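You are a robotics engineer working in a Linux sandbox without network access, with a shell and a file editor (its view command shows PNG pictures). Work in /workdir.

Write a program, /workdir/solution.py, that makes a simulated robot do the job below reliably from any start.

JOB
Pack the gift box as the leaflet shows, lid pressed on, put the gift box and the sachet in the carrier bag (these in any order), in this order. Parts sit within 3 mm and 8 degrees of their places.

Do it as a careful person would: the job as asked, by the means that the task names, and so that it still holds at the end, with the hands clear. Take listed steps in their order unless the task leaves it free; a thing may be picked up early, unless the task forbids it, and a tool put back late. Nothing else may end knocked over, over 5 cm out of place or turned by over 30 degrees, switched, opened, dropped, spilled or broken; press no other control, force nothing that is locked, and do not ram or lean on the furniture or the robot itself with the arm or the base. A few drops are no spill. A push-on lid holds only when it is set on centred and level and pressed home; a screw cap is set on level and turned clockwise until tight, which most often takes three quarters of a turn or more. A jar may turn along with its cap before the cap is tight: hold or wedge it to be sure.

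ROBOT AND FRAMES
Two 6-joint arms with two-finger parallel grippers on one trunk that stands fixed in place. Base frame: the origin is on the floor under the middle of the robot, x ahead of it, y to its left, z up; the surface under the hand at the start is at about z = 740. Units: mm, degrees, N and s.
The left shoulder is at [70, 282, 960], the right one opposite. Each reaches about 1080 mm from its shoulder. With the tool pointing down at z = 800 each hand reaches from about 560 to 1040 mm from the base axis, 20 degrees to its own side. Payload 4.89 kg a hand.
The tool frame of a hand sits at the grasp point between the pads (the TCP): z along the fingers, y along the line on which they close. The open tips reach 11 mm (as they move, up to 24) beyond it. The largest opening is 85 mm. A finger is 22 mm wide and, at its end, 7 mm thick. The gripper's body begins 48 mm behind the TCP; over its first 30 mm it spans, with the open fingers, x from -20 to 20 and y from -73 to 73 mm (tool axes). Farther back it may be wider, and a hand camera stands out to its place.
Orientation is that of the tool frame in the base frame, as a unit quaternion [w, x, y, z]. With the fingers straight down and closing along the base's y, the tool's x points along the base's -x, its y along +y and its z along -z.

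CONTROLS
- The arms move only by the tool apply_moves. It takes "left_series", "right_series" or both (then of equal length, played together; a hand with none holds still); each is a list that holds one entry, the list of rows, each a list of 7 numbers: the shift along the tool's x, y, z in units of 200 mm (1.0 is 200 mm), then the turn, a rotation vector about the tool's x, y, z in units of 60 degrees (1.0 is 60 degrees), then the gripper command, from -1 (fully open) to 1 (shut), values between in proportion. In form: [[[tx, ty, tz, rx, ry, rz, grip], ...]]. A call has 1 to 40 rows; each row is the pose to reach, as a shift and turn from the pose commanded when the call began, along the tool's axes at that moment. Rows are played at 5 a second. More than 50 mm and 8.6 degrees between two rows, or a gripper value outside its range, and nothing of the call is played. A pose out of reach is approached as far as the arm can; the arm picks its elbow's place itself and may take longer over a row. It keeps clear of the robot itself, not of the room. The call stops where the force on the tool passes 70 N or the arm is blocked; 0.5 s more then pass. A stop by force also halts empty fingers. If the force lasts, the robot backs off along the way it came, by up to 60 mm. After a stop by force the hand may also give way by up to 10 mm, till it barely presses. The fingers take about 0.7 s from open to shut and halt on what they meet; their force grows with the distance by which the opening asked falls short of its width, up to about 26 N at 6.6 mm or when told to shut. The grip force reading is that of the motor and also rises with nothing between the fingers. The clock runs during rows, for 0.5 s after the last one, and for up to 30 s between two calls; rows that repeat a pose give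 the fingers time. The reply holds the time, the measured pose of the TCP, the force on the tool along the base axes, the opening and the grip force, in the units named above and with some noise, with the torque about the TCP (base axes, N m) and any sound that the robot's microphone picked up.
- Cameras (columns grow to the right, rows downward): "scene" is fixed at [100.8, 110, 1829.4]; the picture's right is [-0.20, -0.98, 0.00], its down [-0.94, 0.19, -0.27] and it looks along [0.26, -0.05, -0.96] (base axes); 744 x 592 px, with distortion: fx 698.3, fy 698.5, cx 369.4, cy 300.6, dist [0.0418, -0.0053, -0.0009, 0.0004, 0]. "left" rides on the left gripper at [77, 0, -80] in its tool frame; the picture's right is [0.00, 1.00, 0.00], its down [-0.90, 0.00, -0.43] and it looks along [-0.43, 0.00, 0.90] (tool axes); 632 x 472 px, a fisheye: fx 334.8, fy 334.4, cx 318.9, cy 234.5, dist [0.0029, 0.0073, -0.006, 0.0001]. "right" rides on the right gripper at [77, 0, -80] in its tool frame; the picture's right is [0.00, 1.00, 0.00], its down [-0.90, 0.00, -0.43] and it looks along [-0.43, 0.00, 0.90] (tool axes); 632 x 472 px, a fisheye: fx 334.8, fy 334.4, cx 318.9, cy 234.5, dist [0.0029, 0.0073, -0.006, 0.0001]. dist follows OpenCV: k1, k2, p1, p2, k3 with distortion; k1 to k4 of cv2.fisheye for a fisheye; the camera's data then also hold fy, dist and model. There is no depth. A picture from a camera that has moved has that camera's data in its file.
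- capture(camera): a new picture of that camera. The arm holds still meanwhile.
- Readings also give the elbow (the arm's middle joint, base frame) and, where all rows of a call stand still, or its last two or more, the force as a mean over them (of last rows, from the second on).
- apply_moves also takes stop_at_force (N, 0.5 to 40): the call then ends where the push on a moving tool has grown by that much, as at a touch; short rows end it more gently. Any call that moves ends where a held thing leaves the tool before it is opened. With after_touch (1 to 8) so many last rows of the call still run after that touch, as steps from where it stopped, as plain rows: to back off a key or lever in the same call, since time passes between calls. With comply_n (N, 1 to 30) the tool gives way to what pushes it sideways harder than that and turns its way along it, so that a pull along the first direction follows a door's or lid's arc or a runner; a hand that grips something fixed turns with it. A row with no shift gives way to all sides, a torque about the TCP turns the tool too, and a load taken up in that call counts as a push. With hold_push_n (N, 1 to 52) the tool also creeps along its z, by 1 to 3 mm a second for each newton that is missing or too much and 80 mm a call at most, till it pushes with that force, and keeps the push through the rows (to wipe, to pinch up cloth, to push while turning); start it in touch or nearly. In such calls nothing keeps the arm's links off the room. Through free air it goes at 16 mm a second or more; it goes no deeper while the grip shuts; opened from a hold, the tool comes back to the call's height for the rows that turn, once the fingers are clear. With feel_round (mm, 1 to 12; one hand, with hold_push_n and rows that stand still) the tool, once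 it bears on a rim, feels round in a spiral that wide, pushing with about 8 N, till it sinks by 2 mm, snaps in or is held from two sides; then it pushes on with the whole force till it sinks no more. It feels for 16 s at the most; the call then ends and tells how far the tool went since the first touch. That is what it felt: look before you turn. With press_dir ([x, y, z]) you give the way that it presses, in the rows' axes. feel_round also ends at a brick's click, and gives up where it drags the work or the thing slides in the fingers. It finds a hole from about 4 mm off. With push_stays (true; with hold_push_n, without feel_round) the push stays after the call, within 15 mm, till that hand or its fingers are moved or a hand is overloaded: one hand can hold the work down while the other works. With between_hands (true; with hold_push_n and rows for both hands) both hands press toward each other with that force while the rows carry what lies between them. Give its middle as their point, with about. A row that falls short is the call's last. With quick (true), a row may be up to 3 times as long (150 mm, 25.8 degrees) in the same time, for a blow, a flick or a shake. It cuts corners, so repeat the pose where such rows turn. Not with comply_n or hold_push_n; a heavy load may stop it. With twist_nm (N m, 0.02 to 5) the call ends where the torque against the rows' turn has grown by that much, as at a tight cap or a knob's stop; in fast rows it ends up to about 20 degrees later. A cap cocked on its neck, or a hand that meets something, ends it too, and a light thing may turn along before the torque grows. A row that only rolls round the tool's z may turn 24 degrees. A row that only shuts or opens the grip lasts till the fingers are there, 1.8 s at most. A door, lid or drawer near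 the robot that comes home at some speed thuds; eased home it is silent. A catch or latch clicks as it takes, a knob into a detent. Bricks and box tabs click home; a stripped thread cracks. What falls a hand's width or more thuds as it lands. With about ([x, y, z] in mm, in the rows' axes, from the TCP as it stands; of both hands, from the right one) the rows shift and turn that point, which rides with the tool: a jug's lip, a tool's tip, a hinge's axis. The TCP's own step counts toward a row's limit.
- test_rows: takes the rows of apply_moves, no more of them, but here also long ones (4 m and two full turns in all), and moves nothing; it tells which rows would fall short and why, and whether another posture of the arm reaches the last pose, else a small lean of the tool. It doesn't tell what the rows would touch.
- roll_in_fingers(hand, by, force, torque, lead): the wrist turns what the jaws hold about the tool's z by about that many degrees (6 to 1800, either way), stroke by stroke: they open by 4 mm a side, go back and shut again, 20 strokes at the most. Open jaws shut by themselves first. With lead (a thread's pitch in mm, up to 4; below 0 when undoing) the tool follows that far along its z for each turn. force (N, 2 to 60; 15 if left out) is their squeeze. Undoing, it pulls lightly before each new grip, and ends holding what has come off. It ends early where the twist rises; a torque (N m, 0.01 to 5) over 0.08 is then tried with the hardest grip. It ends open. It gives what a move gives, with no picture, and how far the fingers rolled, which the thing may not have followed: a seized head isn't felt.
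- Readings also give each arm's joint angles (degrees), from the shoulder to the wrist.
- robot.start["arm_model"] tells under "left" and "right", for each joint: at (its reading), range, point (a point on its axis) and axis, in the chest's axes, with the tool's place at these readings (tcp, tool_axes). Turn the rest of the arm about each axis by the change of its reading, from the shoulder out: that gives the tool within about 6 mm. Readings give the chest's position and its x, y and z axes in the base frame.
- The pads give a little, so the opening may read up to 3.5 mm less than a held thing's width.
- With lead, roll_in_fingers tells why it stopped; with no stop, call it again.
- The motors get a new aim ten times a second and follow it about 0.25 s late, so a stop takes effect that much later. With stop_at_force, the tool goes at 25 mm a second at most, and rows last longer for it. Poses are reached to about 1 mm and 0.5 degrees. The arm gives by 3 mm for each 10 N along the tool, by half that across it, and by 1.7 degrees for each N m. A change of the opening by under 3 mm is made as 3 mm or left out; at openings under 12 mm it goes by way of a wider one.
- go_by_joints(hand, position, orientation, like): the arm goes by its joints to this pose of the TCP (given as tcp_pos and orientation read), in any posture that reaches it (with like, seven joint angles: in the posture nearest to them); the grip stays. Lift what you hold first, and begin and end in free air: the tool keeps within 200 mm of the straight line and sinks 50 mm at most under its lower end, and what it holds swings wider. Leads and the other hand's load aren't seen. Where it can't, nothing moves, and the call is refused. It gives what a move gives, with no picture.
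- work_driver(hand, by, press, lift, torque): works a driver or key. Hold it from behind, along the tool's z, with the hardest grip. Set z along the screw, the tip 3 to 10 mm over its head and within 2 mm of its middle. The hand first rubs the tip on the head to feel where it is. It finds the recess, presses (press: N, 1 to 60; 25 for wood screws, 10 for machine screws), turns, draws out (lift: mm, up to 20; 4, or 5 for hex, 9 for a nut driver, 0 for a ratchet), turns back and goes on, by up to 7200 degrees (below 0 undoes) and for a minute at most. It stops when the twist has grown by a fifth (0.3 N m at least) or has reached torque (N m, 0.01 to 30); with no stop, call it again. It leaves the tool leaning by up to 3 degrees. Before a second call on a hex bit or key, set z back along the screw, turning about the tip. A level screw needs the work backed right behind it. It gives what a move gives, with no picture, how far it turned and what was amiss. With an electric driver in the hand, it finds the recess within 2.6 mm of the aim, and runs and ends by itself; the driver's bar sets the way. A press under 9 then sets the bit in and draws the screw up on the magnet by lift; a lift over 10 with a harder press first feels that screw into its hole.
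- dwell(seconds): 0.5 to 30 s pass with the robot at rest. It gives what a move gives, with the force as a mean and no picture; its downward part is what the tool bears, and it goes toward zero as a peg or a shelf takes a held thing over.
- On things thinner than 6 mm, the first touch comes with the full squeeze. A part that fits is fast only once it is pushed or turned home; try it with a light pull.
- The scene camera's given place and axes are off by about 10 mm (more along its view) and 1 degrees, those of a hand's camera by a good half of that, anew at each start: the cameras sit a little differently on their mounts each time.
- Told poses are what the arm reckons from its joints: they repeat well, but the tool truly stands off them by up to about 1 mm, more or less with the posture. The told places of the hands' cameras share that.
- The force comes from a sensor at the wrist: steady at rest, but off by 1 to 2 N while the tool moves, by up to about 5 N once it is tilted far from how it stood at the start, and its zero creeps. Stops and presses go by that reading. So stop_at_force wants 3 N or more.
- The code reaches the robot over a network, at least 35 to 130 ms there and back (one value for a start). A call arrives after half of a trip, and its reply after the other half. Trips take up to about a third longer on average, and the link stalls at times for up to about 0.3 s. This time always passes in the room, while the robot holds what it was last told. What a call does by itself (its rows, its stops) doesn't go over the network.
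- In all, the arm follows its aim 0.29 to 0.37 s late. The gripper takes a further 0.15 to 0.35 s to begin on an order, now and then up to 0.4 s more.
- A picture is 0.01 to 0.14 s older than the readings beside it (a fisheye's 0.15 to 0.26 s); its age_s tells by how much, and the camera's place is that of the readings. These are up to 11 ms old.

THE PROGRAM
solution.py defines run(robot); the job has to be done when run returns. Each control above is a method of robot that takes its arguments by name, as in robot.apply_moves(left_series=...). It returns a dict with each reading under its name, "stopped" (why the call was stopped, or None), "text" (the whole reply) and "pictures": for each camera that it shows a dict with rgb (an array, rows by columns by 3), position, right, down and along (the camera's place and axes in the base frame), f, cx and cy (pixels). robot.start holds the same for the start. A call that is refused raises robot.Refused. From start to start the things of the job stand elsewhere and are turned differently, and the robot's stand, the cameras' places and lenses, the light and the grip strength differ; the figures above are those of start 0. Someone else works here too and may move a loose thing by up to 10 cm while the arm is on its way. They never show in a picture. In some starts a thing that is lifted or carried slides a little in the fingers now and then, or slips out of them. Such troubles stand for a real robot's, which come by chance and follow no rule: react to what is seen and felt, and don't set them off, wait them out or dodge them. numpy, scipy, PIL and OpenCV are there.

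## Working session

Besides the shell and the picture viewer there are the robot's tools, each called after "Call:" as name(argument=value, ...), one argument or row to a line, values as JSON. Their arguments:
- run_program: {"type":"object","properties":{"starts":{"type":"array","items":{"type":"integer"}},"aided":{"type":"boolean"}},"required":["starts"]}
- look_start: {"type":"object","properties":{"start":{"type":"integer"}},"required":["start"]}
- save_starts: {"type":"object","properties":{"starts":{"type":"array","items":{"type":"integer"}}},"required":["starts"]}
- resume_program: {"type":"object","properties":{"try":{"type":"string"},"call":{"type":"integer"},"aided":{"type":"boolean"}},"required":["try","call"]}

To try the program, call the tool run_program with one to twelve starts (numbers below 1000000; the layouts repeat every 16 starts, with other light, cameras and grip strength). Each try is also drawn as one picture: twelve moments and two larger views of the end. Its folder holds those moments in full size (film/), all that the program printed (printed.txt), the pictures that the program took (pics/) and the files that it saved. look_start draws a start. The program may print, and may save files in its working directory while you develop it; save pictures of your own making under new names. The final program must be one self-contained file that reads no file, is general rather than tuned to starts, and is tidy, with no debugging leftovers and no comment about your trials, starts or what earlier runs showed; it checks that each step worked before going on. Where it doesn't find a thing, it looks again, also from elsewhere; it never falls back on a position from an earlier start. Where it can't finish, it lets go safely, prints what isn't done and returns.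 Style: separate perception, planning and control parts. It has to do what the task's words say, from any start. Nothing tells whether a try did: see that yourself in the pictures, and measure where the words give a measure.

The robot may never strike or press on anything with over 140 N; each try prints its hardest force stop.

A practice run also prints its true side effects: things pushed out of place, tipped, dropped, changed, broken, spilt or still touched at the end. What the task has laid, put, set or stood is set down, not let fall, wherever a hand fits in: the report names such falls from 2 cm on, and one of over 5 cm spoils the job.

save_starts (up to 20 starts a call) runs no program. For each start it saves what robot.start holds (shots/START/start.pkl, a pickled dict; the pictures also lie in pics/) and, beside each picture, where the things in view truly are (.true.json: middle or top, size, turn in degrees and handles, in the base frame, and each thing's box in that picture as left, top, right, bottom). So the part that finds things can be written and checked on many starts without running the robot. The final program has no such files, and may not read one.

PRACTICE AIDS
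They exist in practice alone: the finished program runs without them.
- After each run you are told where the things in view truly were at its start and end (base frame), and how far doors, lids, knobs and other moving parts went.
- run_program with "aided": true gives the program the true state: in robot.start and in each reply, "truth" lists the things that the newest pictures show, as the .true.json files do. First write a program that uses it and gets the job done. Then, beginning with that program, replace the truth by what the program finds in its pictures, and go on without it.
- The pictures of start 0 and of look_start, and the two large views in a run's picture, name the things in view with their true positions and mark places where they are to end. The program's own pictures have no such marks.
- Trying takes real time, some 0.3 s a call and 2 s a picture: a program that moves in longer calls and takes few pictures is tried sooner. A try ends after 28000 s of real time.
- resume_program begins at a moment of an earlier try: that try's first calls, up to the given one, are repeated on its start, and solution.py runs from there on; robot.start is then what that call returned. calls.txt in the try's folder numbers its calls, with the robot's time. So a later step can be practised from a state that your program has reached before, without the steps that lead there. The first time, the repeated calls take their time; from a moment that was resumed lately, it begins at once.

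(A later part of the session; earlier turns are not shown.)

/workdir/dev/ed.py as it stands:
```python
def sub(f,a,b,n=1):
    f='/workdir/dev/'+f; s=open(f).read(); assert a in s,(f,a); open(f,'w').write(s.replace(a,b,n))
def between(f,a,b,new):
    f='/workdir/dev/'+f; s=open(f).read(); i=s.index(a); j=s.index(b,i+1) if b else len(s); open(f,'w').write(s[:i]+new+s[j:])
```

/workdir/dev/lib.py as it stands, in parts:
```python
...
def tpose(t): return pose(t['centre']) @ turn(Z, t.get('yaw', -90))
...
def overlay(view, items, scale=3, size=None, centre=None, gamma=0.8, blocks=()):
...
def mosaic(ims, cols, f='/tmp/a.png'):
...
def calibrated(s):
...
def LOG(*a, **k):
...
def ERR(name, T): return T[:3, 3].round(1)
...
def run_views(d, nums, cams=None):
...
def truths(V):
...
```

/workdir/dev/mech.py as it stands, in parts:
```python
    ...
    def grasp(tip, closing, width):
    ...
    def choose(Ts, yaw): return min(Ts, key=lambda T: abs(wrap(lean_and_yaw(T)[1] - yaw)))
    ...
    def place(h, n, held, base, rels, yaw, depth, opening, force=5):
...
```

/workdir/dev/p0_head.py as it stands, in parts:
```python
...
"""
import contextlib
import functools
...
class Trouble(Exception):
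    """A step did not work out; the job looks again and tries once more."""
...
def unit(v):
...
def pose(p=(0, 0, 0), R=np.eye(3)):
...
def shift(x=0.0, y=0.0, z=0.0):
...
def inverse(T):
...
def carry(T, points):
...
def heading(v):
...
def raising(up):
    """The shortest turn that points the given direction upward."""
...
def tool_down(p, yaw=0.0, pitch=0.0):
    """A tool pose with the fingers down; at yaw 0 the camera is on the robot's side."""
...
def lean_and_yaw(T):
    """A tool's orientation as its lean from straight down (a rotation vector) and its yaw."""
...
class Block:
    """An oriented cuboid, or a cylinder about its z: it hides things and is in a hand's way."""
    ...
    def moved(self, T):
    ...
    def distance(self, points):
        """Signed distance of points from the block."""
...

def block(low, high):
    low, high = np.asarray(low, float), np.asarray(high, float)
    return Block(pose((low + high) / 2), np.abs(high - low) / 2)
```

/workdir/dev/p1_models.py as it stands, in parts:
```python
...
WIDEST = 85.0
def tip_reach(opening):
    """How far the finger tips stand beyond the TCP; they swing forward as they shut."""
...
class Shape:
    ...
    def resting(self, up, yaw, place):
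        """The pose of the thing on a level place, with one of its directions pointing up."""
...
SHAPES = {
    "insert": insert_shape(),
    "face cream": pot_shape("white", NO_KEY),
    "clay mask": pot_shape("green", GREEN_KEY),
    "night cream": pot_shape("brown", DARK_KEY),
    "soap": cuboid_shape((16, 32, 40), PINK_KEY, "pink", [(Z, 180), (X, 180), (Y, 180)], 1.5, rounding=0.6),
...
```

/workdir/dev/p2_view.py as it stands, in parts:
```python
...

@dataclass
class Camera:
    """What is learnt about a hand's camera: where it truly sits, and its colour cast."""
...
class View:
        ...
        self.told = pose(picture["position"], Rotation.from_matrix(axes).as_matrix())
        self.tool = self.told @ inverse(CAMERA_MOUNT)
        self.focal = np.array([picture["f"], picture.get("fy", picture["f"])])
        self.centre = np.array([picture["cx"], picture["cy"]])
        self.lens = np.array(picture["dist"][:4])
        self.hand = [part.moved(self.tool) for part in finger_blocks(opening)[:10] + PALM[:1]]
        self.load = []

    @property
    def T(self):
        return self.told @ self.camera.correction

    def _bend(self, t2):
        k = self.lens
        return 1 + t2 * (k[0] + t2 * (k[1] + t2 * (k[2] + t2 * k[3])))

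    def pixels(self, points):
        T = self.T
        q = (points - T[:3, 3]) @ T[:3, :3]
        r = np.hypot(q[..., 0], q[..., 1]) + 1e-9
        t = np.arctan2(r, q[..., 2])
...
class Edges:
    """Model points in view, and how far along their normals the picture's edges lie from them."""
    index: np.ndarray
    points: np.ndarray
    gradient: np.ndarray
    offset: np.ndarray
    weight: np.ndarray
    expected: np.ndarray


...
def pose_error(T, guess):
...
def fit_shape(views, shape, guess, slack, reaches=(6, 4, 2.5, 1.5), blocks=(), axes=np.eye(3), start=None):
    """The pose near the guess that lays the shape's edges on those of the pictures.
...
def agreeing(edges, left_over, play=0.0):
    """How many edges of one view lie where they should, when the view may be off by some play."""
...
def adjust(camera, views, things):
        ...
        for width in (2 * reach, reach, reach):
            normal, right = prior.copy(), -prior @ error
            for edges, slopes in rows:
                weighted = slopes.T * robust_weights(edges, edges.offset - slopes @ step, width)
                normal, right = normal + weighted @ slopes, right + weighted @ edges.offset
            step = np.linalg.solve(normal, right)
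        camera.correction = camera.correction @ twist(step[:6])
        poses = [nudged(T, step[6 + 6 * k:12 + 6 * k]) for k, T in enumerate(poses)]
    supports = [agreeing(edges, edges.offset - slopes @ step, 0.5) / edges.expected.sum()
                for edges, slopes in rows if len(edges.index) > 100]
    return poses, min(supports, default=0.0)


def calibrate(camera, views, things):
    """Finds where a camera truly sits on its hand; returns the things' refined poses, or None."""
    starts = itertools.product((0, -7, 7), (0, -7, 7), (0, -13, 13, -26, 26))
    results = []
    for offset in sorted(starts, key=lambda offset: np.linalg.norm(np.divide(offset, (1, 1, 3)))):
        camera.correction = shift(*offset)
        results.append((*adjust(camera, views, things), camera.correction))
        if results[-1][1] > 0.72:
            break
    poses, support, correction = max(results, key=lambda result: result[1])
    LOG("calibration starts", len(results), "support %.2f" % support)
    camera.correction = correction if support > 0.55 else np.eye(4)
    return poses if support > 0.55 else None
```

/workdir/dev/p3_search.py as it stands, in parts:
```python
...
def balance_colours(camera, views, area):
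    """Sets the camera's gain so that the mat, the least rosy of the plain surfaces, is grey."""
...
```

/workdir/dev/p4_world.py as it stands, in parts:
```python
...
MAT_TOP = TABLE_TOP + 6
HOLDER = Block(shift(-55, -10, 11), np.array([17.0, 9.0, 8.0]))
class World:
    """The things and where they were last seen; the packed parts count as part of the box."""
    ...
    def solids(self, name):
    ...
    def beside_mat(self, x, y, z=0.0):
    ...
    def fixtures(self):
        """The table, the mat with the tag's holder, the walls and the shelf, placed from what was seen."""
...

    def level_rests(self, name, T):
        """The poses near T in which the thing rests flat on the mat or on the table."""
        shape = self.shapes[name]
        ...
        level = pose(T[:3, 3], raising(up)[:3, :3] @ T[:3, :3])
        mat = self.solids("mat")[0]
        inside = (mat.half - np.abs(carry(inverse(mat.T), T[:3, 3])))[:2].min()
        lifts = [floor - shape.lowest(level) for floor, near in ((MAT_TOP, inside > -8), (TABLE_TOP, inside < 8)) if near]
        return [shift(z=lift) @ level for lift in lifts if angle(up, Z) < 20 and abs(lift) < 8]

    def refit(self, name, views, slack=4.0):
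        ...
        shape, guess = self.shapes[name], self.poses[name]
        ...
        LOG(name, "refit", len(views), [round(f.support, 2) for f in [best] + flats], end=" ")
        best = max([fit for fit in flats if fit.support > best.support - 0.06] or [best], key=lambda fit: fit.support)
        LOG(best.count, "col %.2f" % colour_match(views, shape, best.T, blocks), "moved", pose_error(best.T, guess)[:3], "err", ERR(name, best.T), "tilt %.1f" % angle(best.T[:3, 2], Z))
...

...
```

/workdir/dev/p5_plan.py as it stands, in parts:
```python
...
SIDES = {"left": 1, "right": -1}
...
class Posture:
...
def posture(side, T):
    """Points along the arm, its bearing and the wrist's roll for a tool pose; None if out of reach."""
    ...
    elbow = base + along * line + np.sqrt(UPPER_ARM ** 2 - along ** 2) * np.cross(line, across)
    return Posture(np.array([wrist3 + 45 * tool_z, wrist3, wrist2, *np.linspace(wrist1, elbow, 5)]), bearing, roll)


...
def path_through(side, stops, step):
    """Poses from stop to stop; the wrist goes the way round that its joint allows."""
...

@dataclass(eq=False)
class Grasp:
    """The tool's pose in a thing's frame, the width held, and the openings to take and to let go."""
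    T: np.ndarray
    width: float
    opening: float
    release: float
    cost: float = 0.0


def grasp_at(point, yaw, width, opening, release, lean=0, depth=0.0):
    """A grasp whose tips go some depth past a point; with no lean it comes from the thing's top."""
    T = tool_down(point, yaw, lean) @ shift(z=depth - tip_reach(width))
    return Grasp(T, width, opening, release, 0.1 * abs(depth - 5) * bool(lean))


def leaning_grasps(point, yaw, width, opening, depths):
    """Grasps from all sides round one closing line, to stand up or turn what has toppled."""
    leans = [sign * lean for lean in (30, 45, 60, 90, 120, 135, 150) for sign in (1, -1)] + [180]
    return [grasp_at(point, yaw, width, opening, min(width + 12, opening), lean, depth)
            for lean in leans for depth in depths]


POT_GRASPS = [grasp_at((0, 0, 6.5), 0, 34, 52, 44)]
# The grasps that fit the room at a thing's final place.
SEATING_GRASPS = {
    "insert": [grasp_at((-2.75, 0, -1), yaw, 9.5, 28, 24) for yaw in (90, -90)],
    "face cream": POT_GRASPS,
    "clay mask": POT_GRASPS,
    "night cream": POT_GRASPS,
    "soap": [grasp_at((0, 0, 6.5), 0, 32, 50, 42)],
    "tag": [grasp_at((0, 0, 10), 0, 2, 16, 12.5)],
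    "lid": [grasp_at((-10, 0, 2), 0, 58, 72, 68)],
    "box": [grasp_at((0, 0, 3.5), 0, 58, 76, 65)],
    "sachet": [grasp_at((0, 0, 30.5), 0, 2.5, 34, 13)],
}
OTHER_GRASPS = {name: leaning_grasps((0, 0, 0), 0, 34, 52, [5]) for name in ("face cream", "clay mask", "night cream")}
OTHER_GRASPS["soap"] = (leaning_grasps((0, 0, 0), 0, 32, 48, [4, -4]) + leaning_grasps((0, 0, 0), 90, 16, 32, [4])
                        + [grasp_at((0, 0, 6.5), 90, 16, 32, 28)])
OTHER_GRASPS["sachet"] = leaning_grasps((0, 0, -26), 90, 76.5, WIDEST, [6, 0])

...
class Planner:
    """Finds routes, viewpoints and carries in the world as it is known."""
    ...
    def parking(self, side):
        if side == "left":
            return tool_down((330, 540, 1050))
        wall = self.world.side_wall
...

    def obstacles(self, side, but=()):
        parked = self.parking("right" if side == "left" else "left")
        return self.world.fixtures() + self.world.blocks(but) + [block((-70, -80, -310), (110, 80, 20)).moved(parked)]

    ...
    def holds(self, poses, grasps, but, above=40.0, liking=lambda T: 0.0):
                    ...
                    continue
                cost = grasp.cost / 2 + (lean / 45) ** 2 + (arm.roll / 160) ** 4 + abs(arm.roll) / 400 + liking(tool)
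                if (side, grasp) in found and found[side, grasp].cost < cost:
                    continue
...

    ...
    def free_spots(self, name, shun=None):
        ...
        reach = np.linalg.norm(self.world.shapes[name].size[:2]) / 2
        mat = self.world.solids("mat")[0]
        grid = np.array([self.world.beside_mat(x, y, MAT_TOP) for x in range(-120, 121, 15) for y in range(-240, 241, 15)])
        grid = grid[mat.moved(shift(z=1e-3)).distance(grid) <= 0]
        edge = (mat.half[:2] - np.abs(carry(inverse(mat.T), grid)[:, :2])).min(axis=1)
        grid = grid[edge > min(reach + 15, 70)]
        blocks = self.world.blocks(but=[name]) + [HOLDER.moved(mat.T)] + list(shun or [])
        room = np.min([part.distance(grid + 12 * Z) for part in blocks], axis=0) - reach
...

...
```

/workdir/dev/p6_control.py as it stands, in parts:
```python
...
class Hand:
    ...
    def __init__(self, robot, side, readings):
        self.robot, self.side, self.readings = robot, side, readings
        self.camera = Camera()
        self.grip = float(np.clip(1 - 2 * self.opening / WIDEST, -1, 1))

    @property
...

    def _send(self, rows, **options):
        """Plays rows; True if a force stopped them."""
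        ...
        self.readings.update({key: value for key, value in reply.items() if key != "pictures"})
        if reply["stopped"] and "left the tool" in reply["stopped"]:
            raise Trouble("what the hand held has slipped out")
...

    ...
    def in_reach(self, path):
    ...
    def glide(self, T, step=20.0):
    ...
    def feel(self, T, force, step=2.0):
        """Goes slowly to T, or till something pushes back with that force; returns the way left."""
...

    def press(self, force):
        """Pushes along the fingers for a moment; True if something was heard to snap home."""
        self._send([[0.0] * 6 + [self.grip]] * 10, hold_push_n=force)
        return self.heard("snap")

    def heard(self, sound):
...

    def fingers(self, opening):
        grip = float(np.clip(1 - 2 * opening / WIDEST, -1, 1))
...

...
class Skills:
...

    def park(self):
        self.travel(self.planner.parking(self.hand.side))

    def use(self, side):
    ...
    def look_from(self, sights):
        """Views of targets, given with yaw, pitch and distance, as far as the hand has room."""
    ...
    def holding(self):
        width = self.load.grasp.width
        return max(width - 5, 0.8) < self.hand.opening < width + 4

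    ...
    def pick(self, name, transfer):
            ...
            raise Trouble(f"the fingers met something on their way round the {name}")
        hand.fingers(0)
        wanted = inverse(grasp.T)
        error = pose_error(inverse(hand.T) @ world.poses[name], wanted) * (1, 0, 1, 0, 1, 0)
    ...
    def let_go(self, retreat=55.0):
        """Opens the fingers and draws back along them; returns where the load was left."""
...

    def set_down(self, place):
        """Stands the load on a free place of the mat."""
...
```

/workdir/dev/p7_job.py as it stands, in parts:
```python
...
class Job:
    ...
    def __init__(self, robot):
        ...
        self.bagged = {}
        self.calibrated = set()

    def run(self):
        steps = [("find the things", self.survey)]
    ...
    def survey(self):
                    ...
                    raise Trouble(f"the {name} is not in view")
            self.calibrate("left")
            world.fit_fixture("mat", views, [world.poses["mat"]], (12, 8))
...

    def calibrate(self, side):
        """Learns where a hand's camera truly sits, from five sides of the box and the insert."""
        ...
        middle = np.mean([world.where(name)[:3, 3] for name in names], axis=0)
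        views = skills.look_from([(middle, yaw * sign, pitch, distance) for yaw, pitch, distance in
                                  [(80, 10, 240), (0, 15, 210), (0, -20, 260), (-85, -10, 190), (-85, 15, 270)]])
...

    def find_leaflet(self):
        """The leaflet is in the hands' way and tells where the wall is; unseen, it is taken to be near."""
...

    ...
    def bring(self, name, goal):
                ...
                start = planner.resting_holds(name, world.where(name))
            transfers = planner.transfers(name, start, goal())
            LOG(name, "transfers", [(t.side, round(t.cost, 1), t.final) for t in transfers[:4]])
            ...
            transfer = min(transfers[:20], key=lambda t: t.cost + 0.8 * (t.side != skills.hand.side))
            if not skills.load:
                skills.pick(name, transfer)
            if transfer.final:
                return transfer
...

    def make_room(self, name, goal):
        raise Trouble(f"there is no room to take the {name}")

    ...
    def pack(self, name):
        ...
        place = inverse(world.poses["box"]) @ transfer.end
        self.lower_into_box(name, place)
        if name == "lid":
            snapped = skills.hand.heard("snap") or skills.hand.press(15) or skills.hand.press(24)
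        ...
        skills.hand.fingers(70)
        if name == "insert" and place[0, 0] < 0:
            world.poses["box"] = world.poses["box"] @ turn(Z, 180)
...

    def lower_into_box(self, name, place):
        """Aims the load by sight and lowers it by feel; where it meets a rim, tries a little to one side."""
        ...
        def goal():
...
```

```bash
cd /workdir; python - <<'EOF'
exec(open('/workdir/dev/ed.py').read())
between('p2_view.py','    supports = [agreeing(','def calibrate(','''    hits = [(agreeing(edges, edges.offset - slopes @ step, 0.5), edges.expected.sum()) for edges, slopes in rows]
    hits = np.reshape(hits, (len(views), -1, 2)).sum(axis=1)
    return poses, min((hit / expected for hit, expected in hits if expected > 100), default=0.0)


''')
# level preference
sub('p4_world.py','''    def level_rests(self, name, T):''','''    def on_mat(self, points):
        """How far points are inside the mat's edge."""
        return (SHAPES["mat"].size / 2 - np.abs(carry(inverse(self.poses["mat"]), points)))[..., :2].min(axis=-1)

    def level_rests(self, name, T):''')
sub('p4_world.py','''        mat = self.solids("mat")[0]
        inside = (mat.half - np.abs(carry(inverse(mat.T), T[:3, 3])))[:2].min()
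''','''        inside = self.on_mat(T[:3, 3])
''')
sub('p4_world.py','''        best = max([fit for fit in flats if fit.support > best.support - 0.06] or''','''        inside = self.on_mat(carry(best.T, shape.corners))
        leeway = 0.06 if inside.min() < 3 and inside.max() > -3 else 0.2
        best = max([fit for fit in flats if fit.support > best.support - leeway] or''')
# planner
sub('p0_head.py','''def block(low, high):''','''def rod(a, b, radius):
    """A cylinder between two points."""
    return Block(pose((a + b) / 2) @ inverse(raising(b - a)), np.array([radius, radius, np.linalg.norm(b - a) / 2]), True)


def block(low, high):''')
sub('p5_plan.py','''    points: np.ndarray
    bearing: float
    roll: float
''','''    points: np.ndarray
    shoulder: np.ndarray
    bearing: float
    roll: float
''')
sub('p5_plan.py','''    return Posture(np.array([wrist3 + 45 * tool_z, wrist3, wrist2, *np.linspace(wrist1, elbow, 5)]), bearing, roll)
''','''    points = np.array([wrist3 + 45 * tool_z, wrist3, wrist2, *np.linspace(wrist1, elbow, 5)])
    return Posture(points, base - 138 * sign * across, bearing, roll)


def arm_blocks(side, T):
    """The room that an arm takes, with the distance that the other arm has to keep."""
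    arm = posture(side, T)
    base = np.array([60.0, 420.0 * SIDES[side], 960.0])
    elbow = arm.points[-1] + arm.shoulder - base
    return [block((-90, -120, -330), (140, 120, 60)).moved(T), rod(arm.points[3], arm.points[-1], 90),
            rod(arm.shoulder + 90 * unit(arm.shoulder - elbow), elbow, 110), rod(base - 300 * Z, base + 110 * Z, 110)]
''')
sub('p5_plan.py','''            return tool_down((330, 540, 1050))''','''            return tool_down((270, 690, 1080))''')
sub('p5_plan.py','''        parked = self.parking("right" if side == "left" else "left")
        return self.world.fixtures() + self.world.blocks(but) + [block((-70, -80, -310), (110, 80, 20)).moved(parked)]''','''        other = "right" if side == "left" else "left"
        return self.world.fixtures() + self.world.blocks(but) + arm_blocks(other, self.parking(other))''')
sub('p5_plan.py','''                cost = grasp.cost / 2 + (lean / 45) ** 2 + (arm.roll / 160) ** 4 + abs(arm.roll) / 400 + liking(tool)
''','''                crossing = max(0.0, -SIDES[side] * tool[1, 3] - 100)
                cost = (grasp.cost / 2 + (lean / 45) ** 2 + (arm.roll / 160) ** 4 + abs(arm.roll) / 400
                        + (crossing / 250) ** 2 + liking(tool))
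''')
between('p5_plan.py','@dataclass(eq=False)','@dataclass\nclass Hold','''@dataclass(eq=False)
class Grasp:
    """The tool's pose in a thing's frame, the width held, and the openings to come with, to hold and to let go."""
    T: np.ndarray
    width: float
    opening: float
    squeeze: float
    release: float
    cost: float = 0.0


def grasp_at(point, yaw, width, opening, squeeze, release, lean=0, depth=0.0):
    """A grasp whose tips go some depth past a point; with no lean it comes from the thing's top."""
    T = tool_down(point, yaw, lean) @ shift(z=depth - tip_reach(width))
    return Grasp(T, width, opening, squeeze, release, 0.1 * abs(depth - 5) * bool(lean))


def leaning_grasps(point, yaw, width, opening, depths):
    """Grasps from all sides round one closing line, to stand up or turn what has toppled."""
    leans = [sign * lean for lean in (30, 45, 60, 90, 120, 135, 150) for sign in (1, -1)] + [180]
    return [grasp_at(point, yaw, width, opening, width - 5, min(width + 12, opening), lean, depth)
            for lean in leans for depth in depths]


POT_GRASPS = [grasp_at((0, 0, 6.5), 0, 34, 52, 29, 44)]
# The grasps that fit the room at a thing's final place. The card lid bears only a light squeeze.
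SEATING_GRASPS = {
    "insert": [grasp_at((-2.75, 0, -1), yaw, 9.5, 28, 0, 24) for yaw in (90, -90)],
    "face cream": POT_GRASPS,
    "clay mask": POT_GRASPS,
    "night cream": POT_GRASPS,
    "soap": [grasp_at((0, 0, 6.5), 0, 32, 50, 27, 42)],
    "tag": [grasp_at((0, 0, 12), 0, 2, 16, 0, 12.5)],
    "lid": [grasp_at((-10, 0, 2), 0, 58, 72, 55.2, 68)],
    "box": [grasp_at((0, 0, 3.5), 0, 58, 76, 54.5, 65)],
    "sachet": [grasp_at((0, 0, 30.5), 0, 2.5, 34, 0, 13)],
}
OTHER_GRASPS = {name: leaning_grasps((0, 0, 0), 0, 34, 52, [5]) for name in ("face cream", "clay mask", "night cream")}
OTHER_GRASPS["soap"] = (leaning_grasps((0, 0, 0), 0, 32, 48, [4, -4]) + leaning_grasps((0, 0, 0), 90, 16, 32, [4])
                        + [grasp_at((0, 0, 6.5), 90, 16, 32, 11, 28)])
OTHER_GRASPS["sachet"] = leaning_grasps((0, 0, -26), 90, 76.5, WIDEST, [6, 0])


''')
sub('p5_plan.py','''        mat = self.world.solids("mat")[0]
        grid = np.array([self.world.beside_mat(x, y, MAT_TOP) for x in range(-120, 121, 15) for y in range(-240, 241, 15)])
        grid = grid[mat.moved(shift(z=1e-3)).distance(grid) <= 0]
        edge = (mat.half[:2] - np.abs(carry(inverse(mat.T), grid)[:, :2])).min(axis=1)
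        grid = grid[edge > min(reach + 15, 70)]
        blocks = self.world.blocks(but=[name]) + [HOLDER.moved(mat.T)] + list(shun or [])''','''        grid = np.array([self.world.beside_mat(x, y, MAT_TOP) for x in range(-120, 121, 15) for y in range(-240, 241, 15)])
        grid = grid[self.world.on_mat(grid) > min(reach + 15, 70)]
        blocks = self.world.blocks(but=[name]) + [HOLDER.moved(self.world.poses["mat"])] + list(shun or [])''')
# control
sub('p6_control.py','''        self.camera = Camera()
''','''        self.camera = Camera()
        self.snapped = False
''')
sub('p6_control.py','''    def _send(self, rows, **options):''','''    @property
    def squeeze(self):
        return float(self.readings[self.side + "_gripper_force"])

    def _send(self, rows, **options):''')
sub('p6_control.py','''        if reply["stopped"] and "left the tool"''','''        self.snapped |= "snap" in reply["text"]
        if reply["stopped"] and "left the tool"''')
between('p6_control.py','    def press(self, force):','    def fingers(','''    def press(self, force):
        """Pushes along the fingers for a moment."""
        self._send([[0.0] * 6 + [self.grip]] * 10, hold_push_n=force)

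''')
sub('p6_control.py','''    def park(self):''','''    def reaches(self, T):
        """Whether the robot itself finds that the working hand can come down to a pose."""
        above = shift(z=90) @ T
        return self.hand.in_reach(path_through(self.hand.side, [self.hand.T, above, T], 60))

    def park(self):''')
sub('p6_control.py','''        return max(width - 5, 0.8) < self.hand.opening < width + 4''','''        return self.hand.squeeze > 3 and max(width - 6, 0.8) < self.hand.opening < width + 4''')
sub('p6_control.py','''        hand.fingers(0)
        wanted''','''        hand.fingers(grasp.squeeze)
        if hand.squeeze < 6:
            hand.fingers(grasp.squeeze - 3)
        wanted''')
sub('p6_control.py','''    def set_down(self, place):''','''    def press_down(self, point, forces):
        """Presses on a point with the shut finger tips, harder till it snaps; returns how high it stayed."""
        hand = self.hand
        home = tool_down(point + tip_reach(0) * Z, lean_and_yaw(hand.T)[1])
        hand.glide(shift(z=max(20.0, hand.T[2, 3] - home[2, 3])) @ home)
        hand.fingers(0)
        hand.glide(shift(z=16) @ home)
        hand.feel(shift(z=-3) @ home, 4)
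        for force in forces:
            if not hand.snapped:
                hand.press(force)
        height = hand.T[2, 3] - home[2, 3]
        hand.glide(shift(z=50) @ home)
        return height

    def set_down(self, place):''')
# job
between('p7_job.py','        views = skills.look_from([(middle, yaw * sign','    def find_leaflet','''        sights = [(-50, 0, 80, 10, 240), (0, 60, 0, 15, 210), (0, -60, 0, -20, 260), (30, 0, -85, -10, 190),
                  (-70, 0, -85, 15, 290)]
        around = skills.look_from([(middle + (x, y, 0), yaw * sign, pitch, far) for x, y, yaw, pitch, far in sights])
        camera = skills.hand.camera
        if len(around) < 4:
            raise Trouble("there is no room to look at the box from all sides")
        balance_colours(camera, around, [(c - 150, c + 150) for c in world.beside_mat(0, 0)[:2]])
        level = [SHAPES[name].resting(Z, heading(world.poses[name][:3, 0]), (*world.poses[name][:2, 3], MAT_TOP))
                 for name in names]
        poses = calibrate(camera, [*views, *around], [(SHAPES[name], T) for name, T in zip(names, level)])
        LOG("calibrated", side, pose_error(camera.correction, np.eye(4)), np.zeros(1), camera.gain, poses and [ERR(n, T) for n, T in zip(names, poses)])
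        if not poses:
            raise Trouble("the pictures of the box and the insert do not agree")
        world.poses.update(zip(names, poses))
        camera.margin = 2.0
        self.calibrated.add(side)

''')
sub('p7_job.py','def calibrate(self, side):','def calibrate(self, side, views=()):')
sub('p7_job.py','self.calibrate("left")','self.calibrate("left", views)')
between('p7_job.py','            transfers = planner.transfers(name, start, goal())','            if not skills.load:\n                skills.pick','''            transfer = self.choose(name, start, goal())
            if not transfer:
                self.make_room(name, goal)
                continue
''')
sub('p7_job.py','''                skills.pick(name, transfer)
''','''                self.failures[name, transfer.side, transfer.grasp] += 1
                skills.pick(name, transfer)
                self.failures[name, transfer.side, transfer.grasp] -= 1
''')
sub('p7_job.py','''    def make_room(self''','''    def choose(self, name, start, goal):
        """The best first carry from some holds to others that the robot itself finds in reach."""
        skills = self.skills

        def dislike(transfer):
            return (transfer.cost + 0.3 * (transfer.side != skills.hand.side)
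                    + 0.7 * self.failures[name, transfer.side, transfer.grasp])

        for direct in (True, False):
            transfers = sorted(self.planner.transfers(name, start, goal, direct), key=dislike)
            LOG(name, "transfers", [(t.side, round(float(t.cost), 1), t.final) for t in transfers[:4]])
            for transfer in transfers[:40]:
                key = transfer.side, transfer.grasp
                if key not in start:
                    continue
                skills.use(transfer.side)
                if not skills.load and not skills.reaches(transfer.start @ transfer.grasp.T):
                    del start[key]
                elif skills.reaches(transfer.end @ transfer.grasp.T):
                    return transfer
                elif transfer.final:
                    del goal[key]
        return None

    def make_room(self''')
sub('p7_job.py','''        self.calibrated = set()
''','''        self.calibrated = set()
        self.failures = collections.Counter()
''')
sub('p0_head.py','import contextlib','import collections\nimport contextlib')
between('p7_job.py','''        self.lower_into_box(name, place)
''','''        if name == "insert" and''','''        skills.hand.snapped = False
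        self.lower_into_box(name, place)
        skills.let_go(30 if name == "lid" else 55)
        if name == "lid":
            height = skills.press_down(carry(world.poses["box"] @ place, 20.5 * Z), (8, 12, 17, 23))
            LOG("snapped", skills.hand.snapped, "height %.1f" % height)
        skills.hand.fingers(70)
''')
EOF
sh dev/build.sh; cat > /tmp/t15.py <<'EOF'
exec(open('/workdir/dev/lib.py').read())
P=Planner(World())
for s in SIDES:
    a=posture(s,P.parking(s)); print(a.bearing,a.roll,a.shoulder,a.points[-1]); 
    for b in arm_blocks(s,P.parking(s)): print(b.T[:3,3],b.T[:3,2],b.half)
EOF
python /tmp/t15.py; cat /tmp/t7.py | head -50
```

```text
1945 solution.py
75.18861055427601 -75.1886105542008 [193.41 384.72 960.  ] [  18.79  248.37 1346.57]
[ 245.  690. 1215.] [ 0.  0. -1.] [115. 120. 195.]
[  70.22  437.08 1334.28] [-0.26 -0.96  0.06] [ 90.    90.   195.98]
[ 177.17  317.08 1112.35] [-0.1  -0.4   0.91] [110.   110.   257.48]
[ 60. 420. 865.] [0. 0. 1.] [110. 110. 205.]
-10.487058046272182 -10.487058046261692 [  85.12 -284.31  960.  ] [-196.96 -368.19 1294.47]
[ 285. -330. 1205.] [ 0.  0. -1.] [115. 120. 195.]
[  -4.2  -402.44 1303.23] [-0.98  0.17 -0.04] [ 90.    90.   195.97]
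[ -16.15 -263.89 1091.81] [-0.6   0.12  0.79] [110.   110.   257.47]
[  60. -420.  865.] [0. 0. 1.] [110. 110. 205.]
exec(open('/workdir/dev/lib.py').read())
def desc(t):
    a,b=t.start@t.grasp.T,t.end@t.grasp.T
    return '%s%s(c%.1f%s)'%(t.side[0].upper(),'' if t.final else '>%d,%d,T%d'%(*t.end[:2,3],angle(t.end[:3,2],Z)),t.cost,'' if max(angle(a[:3,2],-Z),angle(b[:3,2],-Z))<25 else ' lean %d/%d'%(angle(a[:3,2],-Z),angle(b[:3,2],-Z)))
for s in eval(sys.argv[1]):
    w=true_world(s); pl=Planner(w); t0=time.time(); o=[]
    for n in list(PLACES)+['box','sachet']:
        seq=[]
        for k in range(4):
            if n in PLACES: goal=pl.seat_holds(n)
            else:
                B=w.poses['bag']; B=B@turn(Z,180) if B[1,0]<0 else B
                P=B@shift(-17,0,-59+25.5) if n=='box' else B@shift(98,0,-59+47.5)@turn(Z,90)
                goal=pl.holds([P,P@turn(Z,180)],SEATING_GRASPS[n],[n,'bag','box'],170)
            T=pl.transfers(n,pl.resting_holds(n,w.poses[n]),goal)
            if not T: seq.append('NONE(goal %d)'%len(goal)); break
            seq.append(desc(T[0])); w.poses[n]=T[0].end
            if T[0].final: break
        if n=='insert': w.poses['box']=w.poses[n]@inverse(PLACES[n])
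        if n in PLACES: w.set_packed(w.packed+[n])
        if n=='lid': w.poses['box']=w.poses['box']@shift(z=16.5)
        o.append(n[:3]+' '+' '.join(seq))
    print(s%16,'%.0fs'%(time.time()-t0),'|'.join(o),flush=True)
```

```bash
cd /workdir; export OMP_NUM_THREADS=1; cp /tmp/t7.py dev/t_plan.py; (python dev/t_plan.py "range(16,24)" > /tmp/o1.txt 2>&1 &) ; python dev/t_plan.py "range(24,32)" > /tmp/o2.txt 2>&1; sleep 20; cat /tmp/o1.txt /tmp/o2.txt | sed 's/(c\(-\?[0-9.]*\))/\1/g' | cut -c1-260
```

```text
0 21s ins L0.2|fac L0.1|cla L0.1|nig L0.2|soa R-0.2|tag R0.3|lid L0.3|box R0.4|sac L>365,2,T997.8 L>365,2,T0(c3.3 lean 54/44) R0.0
1 24s ins R0.2|fac L-0.3|cla L-0.3|nig L-0.3|soa L-0.2|tag R0.2|lid R0.3|box R0.4|sac L>396,-44,T997.8 L>396,-44,T0(c3.3 lean 54/44) R0.0
2 4s ins L0.2|fac L0.2|cla R-0.2|nig L0.1|soa L0.1|tag R0.3|lid R0.3|box R0.5|sac R0.4
3 4s ins R0.1|fac R-0.3|cla R-0.2|nig R-0.3|soa R-0.2|tag R0.2|lid R0.4|box R0.4|sac R0.3
4 18s ins R0.2|fac L>377,192,T0(c0.3 lean 15/30) L-0.4|cla L-0.3|nig L-0.3|soa L-0.2|tag R0.2|lid L0.3|box R0.4|sac R0.6
5 31s ins L0.2|fac L>307,50,T0(c1.0 lean 29/30) R-0.4|cla R-0.3|nig L>307,50,T0(c0.7 lean 30/30) R-0.4|soa L0.3|tag R0.2|lid R0.3|box R0.4|sac R0.9
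6 15s ins L0.2|fac L>448,-10,T0(c0.3 lean 15/30) R-0.3|cla R-0.3|nig R-0.3|soa R0.5|tag R0.2|lid R0.3|box R0.4|sac L1.2
7 16s ins R0.2|fac L0.1|cla L>437,5,T0(c0.4 lean 17/30) R-0.3|nig L0.3|soa R-0.1|tag R0.2|lid L0.2|box R0.4|sac L1.3
8 23s ins L0.2|fac L-0.3|cla L>369,269,T0(c0.3 lean 15/30) L-0.3|nig L-0.2|soa L>444,299,T00.2 L-0.2|tag L0.3|lid R0.3|box R0.5|sac R0.6
9 23s ins R0.3|fac L0.6|cla L0.6|nig L0.6|soa L>419,3,T89(c15.3 lean 45/44) R>449,-72,T0(c5.4 lean 44/45) L0.6|tag R0.4|lid L0.2|box R0.4|sac R1.7
10 30s ins R0.2|fac L-0.3|cla L>389,251,T897.8 L>539,161,T0(c2.5 lean 44/45) L-0.3|nig L-0.3|soa L-0.3|tag R0.3|lid R0.3|box R0.5|sac L1.1
11 42s ins R0.2|fac L0.2|cla L>351,-77,T0(c0.5 lean 19/30) R-0.3|nig L>351,-77,T896.6 L>351,-77,T0(c2.6 lean 44/44) R-0.3|soa R-0.2|tag R0.2|lid L0.3|box R0.4|sac R0.3
12 3s ins R0.1|fac L0.3|cla R-0.3|nig R-0.2|soa L0.4|tag R0.2|lid L0.3|box R0.4|sac R0.6
13 15s ins R0.2|fac R0.1|cla R-0.1|nig L>326,193,T0(c0.9 lean 29/30) R-0.2|soa L0.4|tag R0.2|lid L0.2|box R0.4|sac R0.5
14 16s ins R0.1|fac R-0.2|cla R-0.3|nig R-0.3|soa R>484,0,T0(c4.1 lean 44/45) R-0.2|tag R0.2|lid L0.2|box R0.5|sac L0.7
15 13s ins L0.2|fac R-0.1|cla L0.2|nig L>376,368,T0(c0.7 lean 14/29) L0.1|soa L0.1|tag L0.3|lid R0.3|box R0.5|sac R0.7
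```

Call:
run_program(
  starts=[0,5,9,10],
  aided=true,
)

```text
start 0: the program ran to its end; ended at 1084 s after 642 calls; force stops 0; side effects: gs sachet is still touched; picture: runs/014_start0/film.png
truly, at the start (base frame, mm): gift box middle [488.0, 34.0, 755.0], turned -88.0 degrees; black box insert middle [408.0, 32.0, 758.0], turned -88.0 degrees; mini face cream pot middle [375.0, 288.0, 766.0], turned 140.0 degrees; mini clay mask pot middle [402.0, 352.0, 766.0], turned -93.0 degrees; mini night cream pot middle [313.0, 206.0, 766.0], turned 148.0 degrees; pink guest soap middle [529.0, 174.0, 766.0], turned -165.0 degrees; small thank-you tag middle [398.0, 176.0, 766.0], turned -88.0 degrees; gold box lid middle [297.0, -2.0, 767.0], turned -78.0 degrees; carrier bag middle [431.0, -322.0, 802.0]; sachet middle [616.0, 324.0, 752.0], turned -113.0 degrees
truly, at the end (base frame, mm): gift box middle [431.0, -340.0, 749.0], turned 90.0 degrees; gold box lid middle [431.0, -340.0, 771.0], turned 90.0 degrees; carrier bag middle [432.0, -322.0, 802.0]; sachet middle [297.0, 690.0, 1069.0], turned -91.0 degrees; red tape gun middle [440.0, 727.0, 769.0], turned 10.0 degrees
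truly, parts that move: white carton right bottom flap turns from 90 (shut) to 0 (open) degrees: -0 at the start, -0 to -0 on the way, -0 at the end
Trying to put the sachet into the bag: what the hand held has slipped out.
Trying to put the sachet into the bag: the sachet is not to be seen.
Trying to put the sachet into the bag: the sachet is not to be seen.
Trying to put the sachet into the bag: the sachet is not to be seen.
Trying to put the sachet into the bag: the sachet is not to be seen.
Trying to put the sachet into the bag: the sachet is not to be seen.
Trying to put the sachet into the bag: the sachet is not to be seen.
Not done: put the sachet into the bag

start 5: the program ran to its end; ended at 815 s after 469 calls; force stops 0; side effects: none; picture: runs/014_start5/film.png
truly, at the start (base frame, mm): gift box middle [497.0, 5.0, 755.0], turned 81.0 degrees; black box insert middle [388.0, -39.0, 758.0], turned -93.0 degrees; mini face cream pot middle [334.0, 337.0, 760.0], turned -135.0 degrees; mini clay mask pot middle [518.0, 175.0, 766.0], turned 166.0 degrees; mini night cream pot middle [284.0, 253.0, 766.0], turned -40.0 degrees; pink guest soap middle [536.0, 300.0, 766.0], turned -108.0 degrees; small thank-you tag middle [390.0, 106.0, 766.0], turned -93.0 degrees; gold box lid middle [286.0, -127.0, 767.0], turned -95.0 degrees; carrier bag middle [431.0, -372.0, 802.0]; sachet middle [424.0, 297.0, 794.0], turned 152.0 degrees; lip balm leaflet middle [639.0, 25.0, 1480.0], turned -90.0 degrees; travel set leaflet middle [744.0, 25.0, 1480.0], turned -90.0 degrees
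truly, at the end (base frame, mm): gold box lid middle [433.0, -391.0, 770.0], turned 90.0 degrees; carrier bag middle [432.0, -373.0, 802.0]; sachet middle [432.0, -279.0, 788.0], turned 180.0 degrees; red tape gun middle [440.0, 677.0, 769.0], turned 10.0 degrees; white carton back wall middle [421.0, 944.0, 751.0], turned to 178.0 degrees (shut 90.0, open 0.0)
truly, parts that move: white carton right bottom flap turns from 90 (shut) to 0 (open) degrees: -0 at the start, -0 to -0 on the way, -0 at the end; white carton back bottom flap turns from 90 (shut) to 0 (open) degrees: 0 at the start, 0 to 0 on the way, 0 at the end; white carton right wall turns from 90 (shut) to 0 (open) degrees: 2 at the start, 2 to 2 on the way, 2 at the end; white carton back wall turns from 90 (shut) to 0 (open) degrees: 178 at the start, 178 to 178 on the way, 178 at the end
Trying to pack the night cream: what the hand held has slipped out.
The job is done.

start 9: the program ran to its end; ended at 1075 s after 596 calls; force stops 0; side effects: none; picture: runs/014_start9/film.png
truly, at the start (base frame, mm): gift box middle [400.0, 122.0, 755.0], turned -178.0 degrees; black box insert middle [357.0, -16.0, 758.0], turned -95.0 degrees; mini face cream pot middle [389.0, 284.0, 766.0], turned -162.0 degrees; mini clay mask pot middle [259.0, 146.0, 766.0], turned 116.0 degrees; mini night cream pot middle [512.0, 357.0, 760.0], turned -75.0 degrees; pink guest soap middle [201.0, 301.0, 748.0], turned 85.0 degrees; small thank-you tag middle [350.0, 208.0, 766.0], turned -91.0 degrees; gold box lid middle [248.0, -1.0, 767.0], turned -91.0 degrees; carrier bag middle [381.0, -272.0, 802.0]; sachet middle [414.0, 383.0, 794.0], turned -33.0 degrees; lip balm leaflet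 middle [589.0, 125.0, 1480.0], turned -90.0 degrees; travel set leaflet middle [694.0, 125.0, 1480.0], turned -90.0 degrees; gift box leaflet middle [619.0, 67.0, 873.0], turned -90.0 degrees
truly, at the end (base frame, mm): gift box middle [384.0, -290.0, 749.0], turned 90.0 degrees; gold box lid middle [384.0, -290.0, 770.0], turned -90.0 degrees; carrier bag middle [383.0, -272.0, 802.0]; sachet middle [414.0, 383.0, 794.0], turned -33.0 degrees; red tape gun middle [390.0, 777.0, 769.0], turned 10.0 degrees
Trying to pack the clay mask: there is no free way for the right hand.
Trying to pack the soap: there is no room to take the soap.
Trying to put the sachet into the bag: the sachet is not where it was.
Trying to put the sachet into the bag: the sachet is not where it was.
Trying to put the sachet into the bag: the sachet is not where it was.
Trying to put the sachet into the bag: the sachet is not where it was.
Trying to put the sachet into the bag: the sachet is not where it was.
Trying to put the sachet into the bag: the sachet is not where it was.
Trying to put the sachet into the bag: the sachet is not where it was.
Not done: put the sachet into the bag

start 10: the program ran to its end; ended at 1143 s after 678 calls; force stops 0; side effects: none; picture: runs/014_start10/film.png
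truly, at the start (base frame, mm): gift box middle [571.0, -15.0, 755.0], turned -90.0 degrees; black box insert middle [450.0, 20.0, 758.0], turned 95.0 degrees; mini face cream pot middle [535.0, 150.0, 766.0], turned 97.0 degrees; mini clay mask pot middle [633.0, 229.0, 757.0], turned -93.0 degrees; mini night cream pot middle [528.0, 377.0, 763.0], turned -163.0 degrees; pink guest soap middle [488.0, 275.0, 766.0], turned 168.0 degrees; small thank-you tag middle [455.0, 156.0, 766.0], turned -91.0 degrees; gold box lid middle [374.0, 13.0, 767.0], turned -91.0 degrees; carrier bag middle [481.0, -322.0, 802.0]; sachet middle [365.0, 388.0, 787.0], turned 178.0 degrees; lip balm leaflet middle [689.0, 75.0, 1480.0], turned -90.0 degrees
truly, at the end (base frame, mm): gift box middle [483.0, -340.0, 749.0], turned 90.0 degrees; gold box lid middle [483.0, -340.0, 770.0], turned 90.0 degrees; carrier bag middle [482.0, -322.0, 802.0]; sachet middle [365.0, 388.0, 787.0], turned 178.0 degrees; red tape gun middle [490.0, 727.0, 769.0], turned 10.0 degrees; white carton right bottom flap middle [389.0, 958.0, 744.0], turned to -0.0 degrees (shut 90.0, open 0.0)
truly, parts that move: white carton right bottom flap turns from 90 (shut) to 0 (open) degrees: -0 at the start, -0 to -0 on the way, -0 at the end
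Trying to pack the night cream: what the hand held has slipped out.
Trying to put the sachet into the bag: the sachet is not where it was.
Trying to put the sachet into the bag: the sachet is not where it was.
Trying to put the sachet into the bag: the sachet is not where it was.
Trying to put the sachet into the bag: the sachet is not where it was.
Trying to put the sachet into the bag: the sachet is not where it was.
Trying to put the sachet into the bag: the sachet is not where it was.
Trying to put the sachet into the bag: the sachet is not where it was.
Not done: put the sachet into the bag
```

```bash
cd /workdir; cat > dev/brief.sh <<'EOF'
#!/bin/sh
# brief.sh run_dir : key lines only
grep -E "TROUBLE|PECK|snapped|BAG|SEAT|calibrat|heard|real|left the tool|blocked" runs/$1/log.txt | sed -E 's/^(#[0-9]+) t[0-9.]+ (left|right) /\1 \2/; s/stopped in row.*(left the tool|blocked).*/\1/' | cut -c1-${2:-130}
EOF
chmod +x dev/brief.sh; for s in 5 10; do dev/brief.sh 014_start$s | grep -v "calibrat\|PECK 0" | uniq | head -24; done; grep -h "PECK\|snapped\|BAG" runs/014_start{0,9}/log.txt | tr '\n' ';'
```

```text
insert SEAT [-1.05  0.23  0.21  0.03 -0.01  0.05] s 0.91 330 col 0.89
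face cream SEAT [-1.14  0.2   2.71  0.11 -0.17 -0.02] s 0.77 96 col 0.81
clay mask SEAT [-1.27 -0.32  2.23 -0.11  0.77  0.01] s 0.79 95 col 0.85
#233 right [307.2, 51.3, 821.4] F [-0.5, 0.2, -0.3] w 29.6 0.2 left the tool
TROUBLE what the hand held has slipped out
night cream SEAT [ 0.84 -0.27  1.63  0.08  0.46 -0.07] s 0.70 95 col 0.78
soap SEAT [-0.02 -0.16  1.85  0.23  1.   -0.3 ] s 0.94 84 col 1.01
tag SEAT [-1.1  -0.01  0.03 -0.02  0.27  0.61] s 0.35 83 col 0.69
#369 left{'hold_push_n': 17} [497.7, 9.0, 819.1] F [-2.2, 0.3, 17.1] w 0.0 24.0  ['heard: snap']
snapped True height -1.9
lid SEAT [ 1.25  1.45 -0.81 -0.61  2.21  0.78] s 0.74 140 col 0.88
box BAG short -2.5
sachet BAG short -2.8
real 1299
insert SEAT [ 0.67 -1.    0.08 -0.08 -0.38  0.02] s 0.87 318 col 0.79
face cream SEAT [-1.02 -0.54  0.99  0.23  0.86 -0.06] s 0.82 94 col 0.70
clay mask SEAT [-0.32 -0.56  0.9  -0.06  0.52  0.08] s 0.82 94 col 0.79
#231 left [539.5, 289.1, 833.4] F [0.3, 0.5, 0.9] w 29.0 0.0 left the tool
TROUBLE what the hand held has slipped out
night cream SEAT [ 0.07 -0.17  0.47 -0.29  0.34  0.04] s 0.70 94 col 0.82
soap SEAT [ 0.47 -0.29  1.42  0.19  0.14 -0.05] s 0.92 84 col 0.77
tag SEAT [-1.34 -0.45  0.73  0.16  1.04 -0.92] s 0.93 57 col 0.98
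#368 left{'hold_push_n': 17} [572.7, -14.0, 819.6] F [-2.4, 1.4, 16.8] w 0.0 14.2  ['heard: snap']
snapped True height -1.6
lid SEAT [-1.25 -0.61 -0.44  0.43  0.01  0.02] s 0.81 140 col 0.86
box BAG short -3.3
TROUBLE the sachet is not where it was
real 1603
insert PECK 0 short 0.5;face cream PECK 0 short 1.7;clay mask PECK 0 short 2.0;night cream PECK 0 short 1.3;soap PECK 0 short 2.2;tag PECK 0 short -0.0;lid PECK 0 short -0.2;snapped True height -0.0;box BAG short -2.0;insert PECK 0 short 0.2;face cream PECK 0 short 2.0;clay mask PECK 0 short 1.0;night cream PECK 0 short 1.6;soap PECK 0 short 0.9;tag PECK 0 short -0.1;lid PECK 0 short 2.1;snapped True height -1.5;box BAG short -2.5;
```

```bash
cd /workdir; for s in 0 9 10; do awk '/===== put the sachet into the bag 0/,/===== put the sachet into the bag 1/' runs/014_start$s/log.txt | grep -v "capture\|bag refit" | tail -9| cut -c1-210; echo; done;  for s in 5 10; do grep -B7 -m1 "slipped" runs/014_start$s/log.txt | cut -c1-250; done
```

```text
#351 t572.6 left  [596.9, 331.3, 795.0] F [-0.3, 0.0, 0.4] w 85.1 0.1  
sachet refit 3 [np.float64(0.76), np.float64(0.67)] 334 col 0.87 moved [0.2  0.38 0.11] err [-0.6  0.2  0.9] tilt 99.1
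sachet newest 0.69 112
#353 t574.3 left  [596.9, 331.3, 795.1] F [-0.5, -0.2, 0.5] w 85.1 0.0  
#354 t576.7 left {'stop_at_force': 6} [593.1, 334.1, 765.2] F [-0.4, -0.3, 0.5] w 85.1 0.0  
#355 t578.2 left  [593.2, 334.0, 765.9] F [0.4, -0.3, 1.7] w 72.9 2.1  
#356 t580.2 left  [593.2, 333.8, 765.9] F [-0.2, 0.1, 1.9] w 73.1 11.9 stopped in row 2 (left hand): the held thing left the tool; the commanded pose is now the measured one ['stopped in row 2 (left hand): the 
TROUBLE what the hand held has slipped out
===== put the sachet into the bag 1

#420 t721.3 right  [382.9, -176.6, 1042.9] F [-0.2, -0.5, -0.4] w 0.0 20.8  
#421 t724.6 right  [383.5, -189.2, 1051.5] F [-0.2, -0.4, -0.2] w 0.0 21.3  
sachet transfers [('right', 1.7, True)]
#425 t727.0 right  [383.5, -189.2, 1051.5] F [-0.1, -0.2, -0.1] w 34.0 0.1  
#427 t733.9 right  [401.9, 158.6, 974.6] F [0.1, -0.3, -0.1] w 34.0 0.0  
#428 t739.0 right  [413.5, 383.4, 923.2] F [-0.2, -0.3, -0.1] w 34.0 0.1  
sachet refit 1 [np.float64(0.4), np.float64(0.4)] 104 col 0.67 moved [ 3.01 -0.75  0.03] err [ 3.4  0.1 -0.5] tilt 0.0
TROUBLE the sachet is not where it was
===== put the sachet into the bag 1

#431 t738.5 left  [364.5, 377.1, 898.6] F [-0.7, 0.0, 0.9] w 70.3 0.1  
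sachet refit 1 [np.float64(0.91), np.float64(0.91)] 106 col 1.00 moved [ 0.06 -0.31  0.09] err [-0.1  0.9  0.6] tilt 0.0
sachet newest 0.91 106
#433 t740.5 left  [364.5, 377.1, 898.6] F [-0.9, 0.2, 0.8] w 34.3 0.1  
#435 t745.8 left  [365.1, 388.8, 917.5] F [-0.6, -0.5, -0.1] w 34.3 0.0  
sachet refit 2 [np.float64(0.65), np.float64(0.65)] 210 col 0.97 moved [-0.02  0.03 -0.02] err [-0.1  0.9  0.5] tilt 0.0
sachet newest 0.36 104
TROUBLE the sachet is not where it was
===== put the sachet into the bag 1

night cream refit 3 [np.float64(0.69), np.float64(0.64)] 420 col 0.95 moved [0.05 0.2  0.16] err [0.4 0.5 0.1] tilt 0.0
night cream newest 0.59 140
#230 t399.8 right  [307.5, 51.4, 826.3] F [-0.7, -0.1, 0.4] w 52.5 0.0  
#231 t402.3 right {'stop_at_force': 6} [307.7, 51.6, 796.2] F [-0.6, 0.5, 0.5] w 52.5 0.0  
#232 t404.0 right  [307.5, 51.4, 796.3] F [-0.3, 0.1, 3.8] w 33.6 19.0  
TRUTH night cream [307.0, 51.0, 766.0] -> [305.0, 54.0, 766.0] 0
#233 t405.7 right  [307.2, 51.3, 821.4] F [-0.5, 0.2, -0.3] w 29.6 0.2 stopped in row 5 (right hand): the held thing left the tool; the commanded pose is now the measured one ['stopped in row 5 (right hand): the held thing left the tool; the commande
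TROUBLE what the hand held has slipped out
#227 t390.4 left  [528.2, 385.0, 793.1] F [0.0, -0.3, 1.3] w 34.0 11.6  
TRUTH night cream [528.0, 378.0, 763.0] -> [527.0, 378.0, 787.0] 12
#228 t392.2 left  [527.9, 385.1, 817.5] F [0.3, -0.5, -0.7] w 34.0 11.8  
#229 t393.8 left  [528.0, 385.1, 817.6] F [0.0, -0.4, -0.7] w 34.0 11.5  
night cream lifted, weight 1.90 error [ 0.15 -0.    0.27 -0.    0.13  0.  ]
TRUTH night cream [527.0, 378.0, 787.0] -> [536.0, 316.0, 766.0] 0
#231 t396.2 left  [539.5, 289.1, 833.4] F [0.3, 0.5, 0.9] w 29.0 0.0 stopped in row 8 (left hand): the held thing left the tool; the commanded pose is now the measured one ['stopped in row 8 (left hand): the held thing left the tool; the commanded po
TROUBLE what the hand held has slipped out
```

```bash
cd /workdir
python - <<'EOF'
exec(open('/workdir/dev/lib.py').read())
ims=[]
for d,n in (('014_start9',429),('014_start10',432),('014_start10',436),('014_start0',352),('014_start0',350),('014_start0',346)):
    try: v=run_views('runs/'+d,[n])[0]
    except Exception as e: print(e); continue
    t=truths([v])['sachet']; T=tpose(t)
    if t['centre'][2]<770:
        T=max((fit_shape([v],SHAPES['sachet'],SHAPES['sachet'].resting(SHAPES['sachet'].rests[1][0],t['yaw']+a,(*t['centre'][:2],740)),[5,5,1,3,3,5]) for a in (0,90,180,270)),key=lambda f:f.support).T
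    f=fit_shape([v],SHAPES['sachet'],T,[1,1,1,1,1,1]); print(t,f.support)
    ims.append(overlay(v,[(SHAPES['sachet'],f.T)],2,(520,380)))
mosaic(ims,3)
EOF
```

```text
{'name': 'sachet', 'centre': [414.0, 383.0, 794.0], 'size': [82.0, 34.0, 95.0], 'yaw': -33.0, 'tilt': 0, 'foot_top_z': [746.0, 841.0]} 0.290747847784937
{'name': 'sachet', 'centre': [365.0, 388.0, 787.0], 'size': [82.0, 34.0, 95.0], 'yaw': 178.0, 'tilt': 0, 'foot_top_z': [740.0, 835.0]} 0.9078023471482027
{'name': 'sachet', 'centre': [365.0, 388.0, 787.0], 'size': [82.0, 34.0, 95.0], 'yaw': 178.0, 'tilt': 0, 'foot_top_z': [740.0, 835.0]} 0.41675178245644307
{'name': 'sachet', 'centre': [616.0, 324.0, 752.0], 'size': [82.0, 34.0, 95.0], 'yaw': -113.0, 'tilt': 99, 'foot_top_z': [727.0, 778.0]} 0.7575467643443722
{'name': 'sachet', 'centre': [616.0, 324.0, 752.0], 'size': [82.0, 34.0, 95.0], 'yaw': -113.0, 'tilt': 99, 'foot_top_z': [727.0, 778.0]} 0.8170769958582925
{'name': 'sachet', 'centre': [616.0, 324.0, 752.0], 'size': [82.0, 34.0, 95.0], 'yaw': -113.0, 'tilt': 99, 'foot_top_z': [727.0, 778.0]} 0.8631563273201681
```

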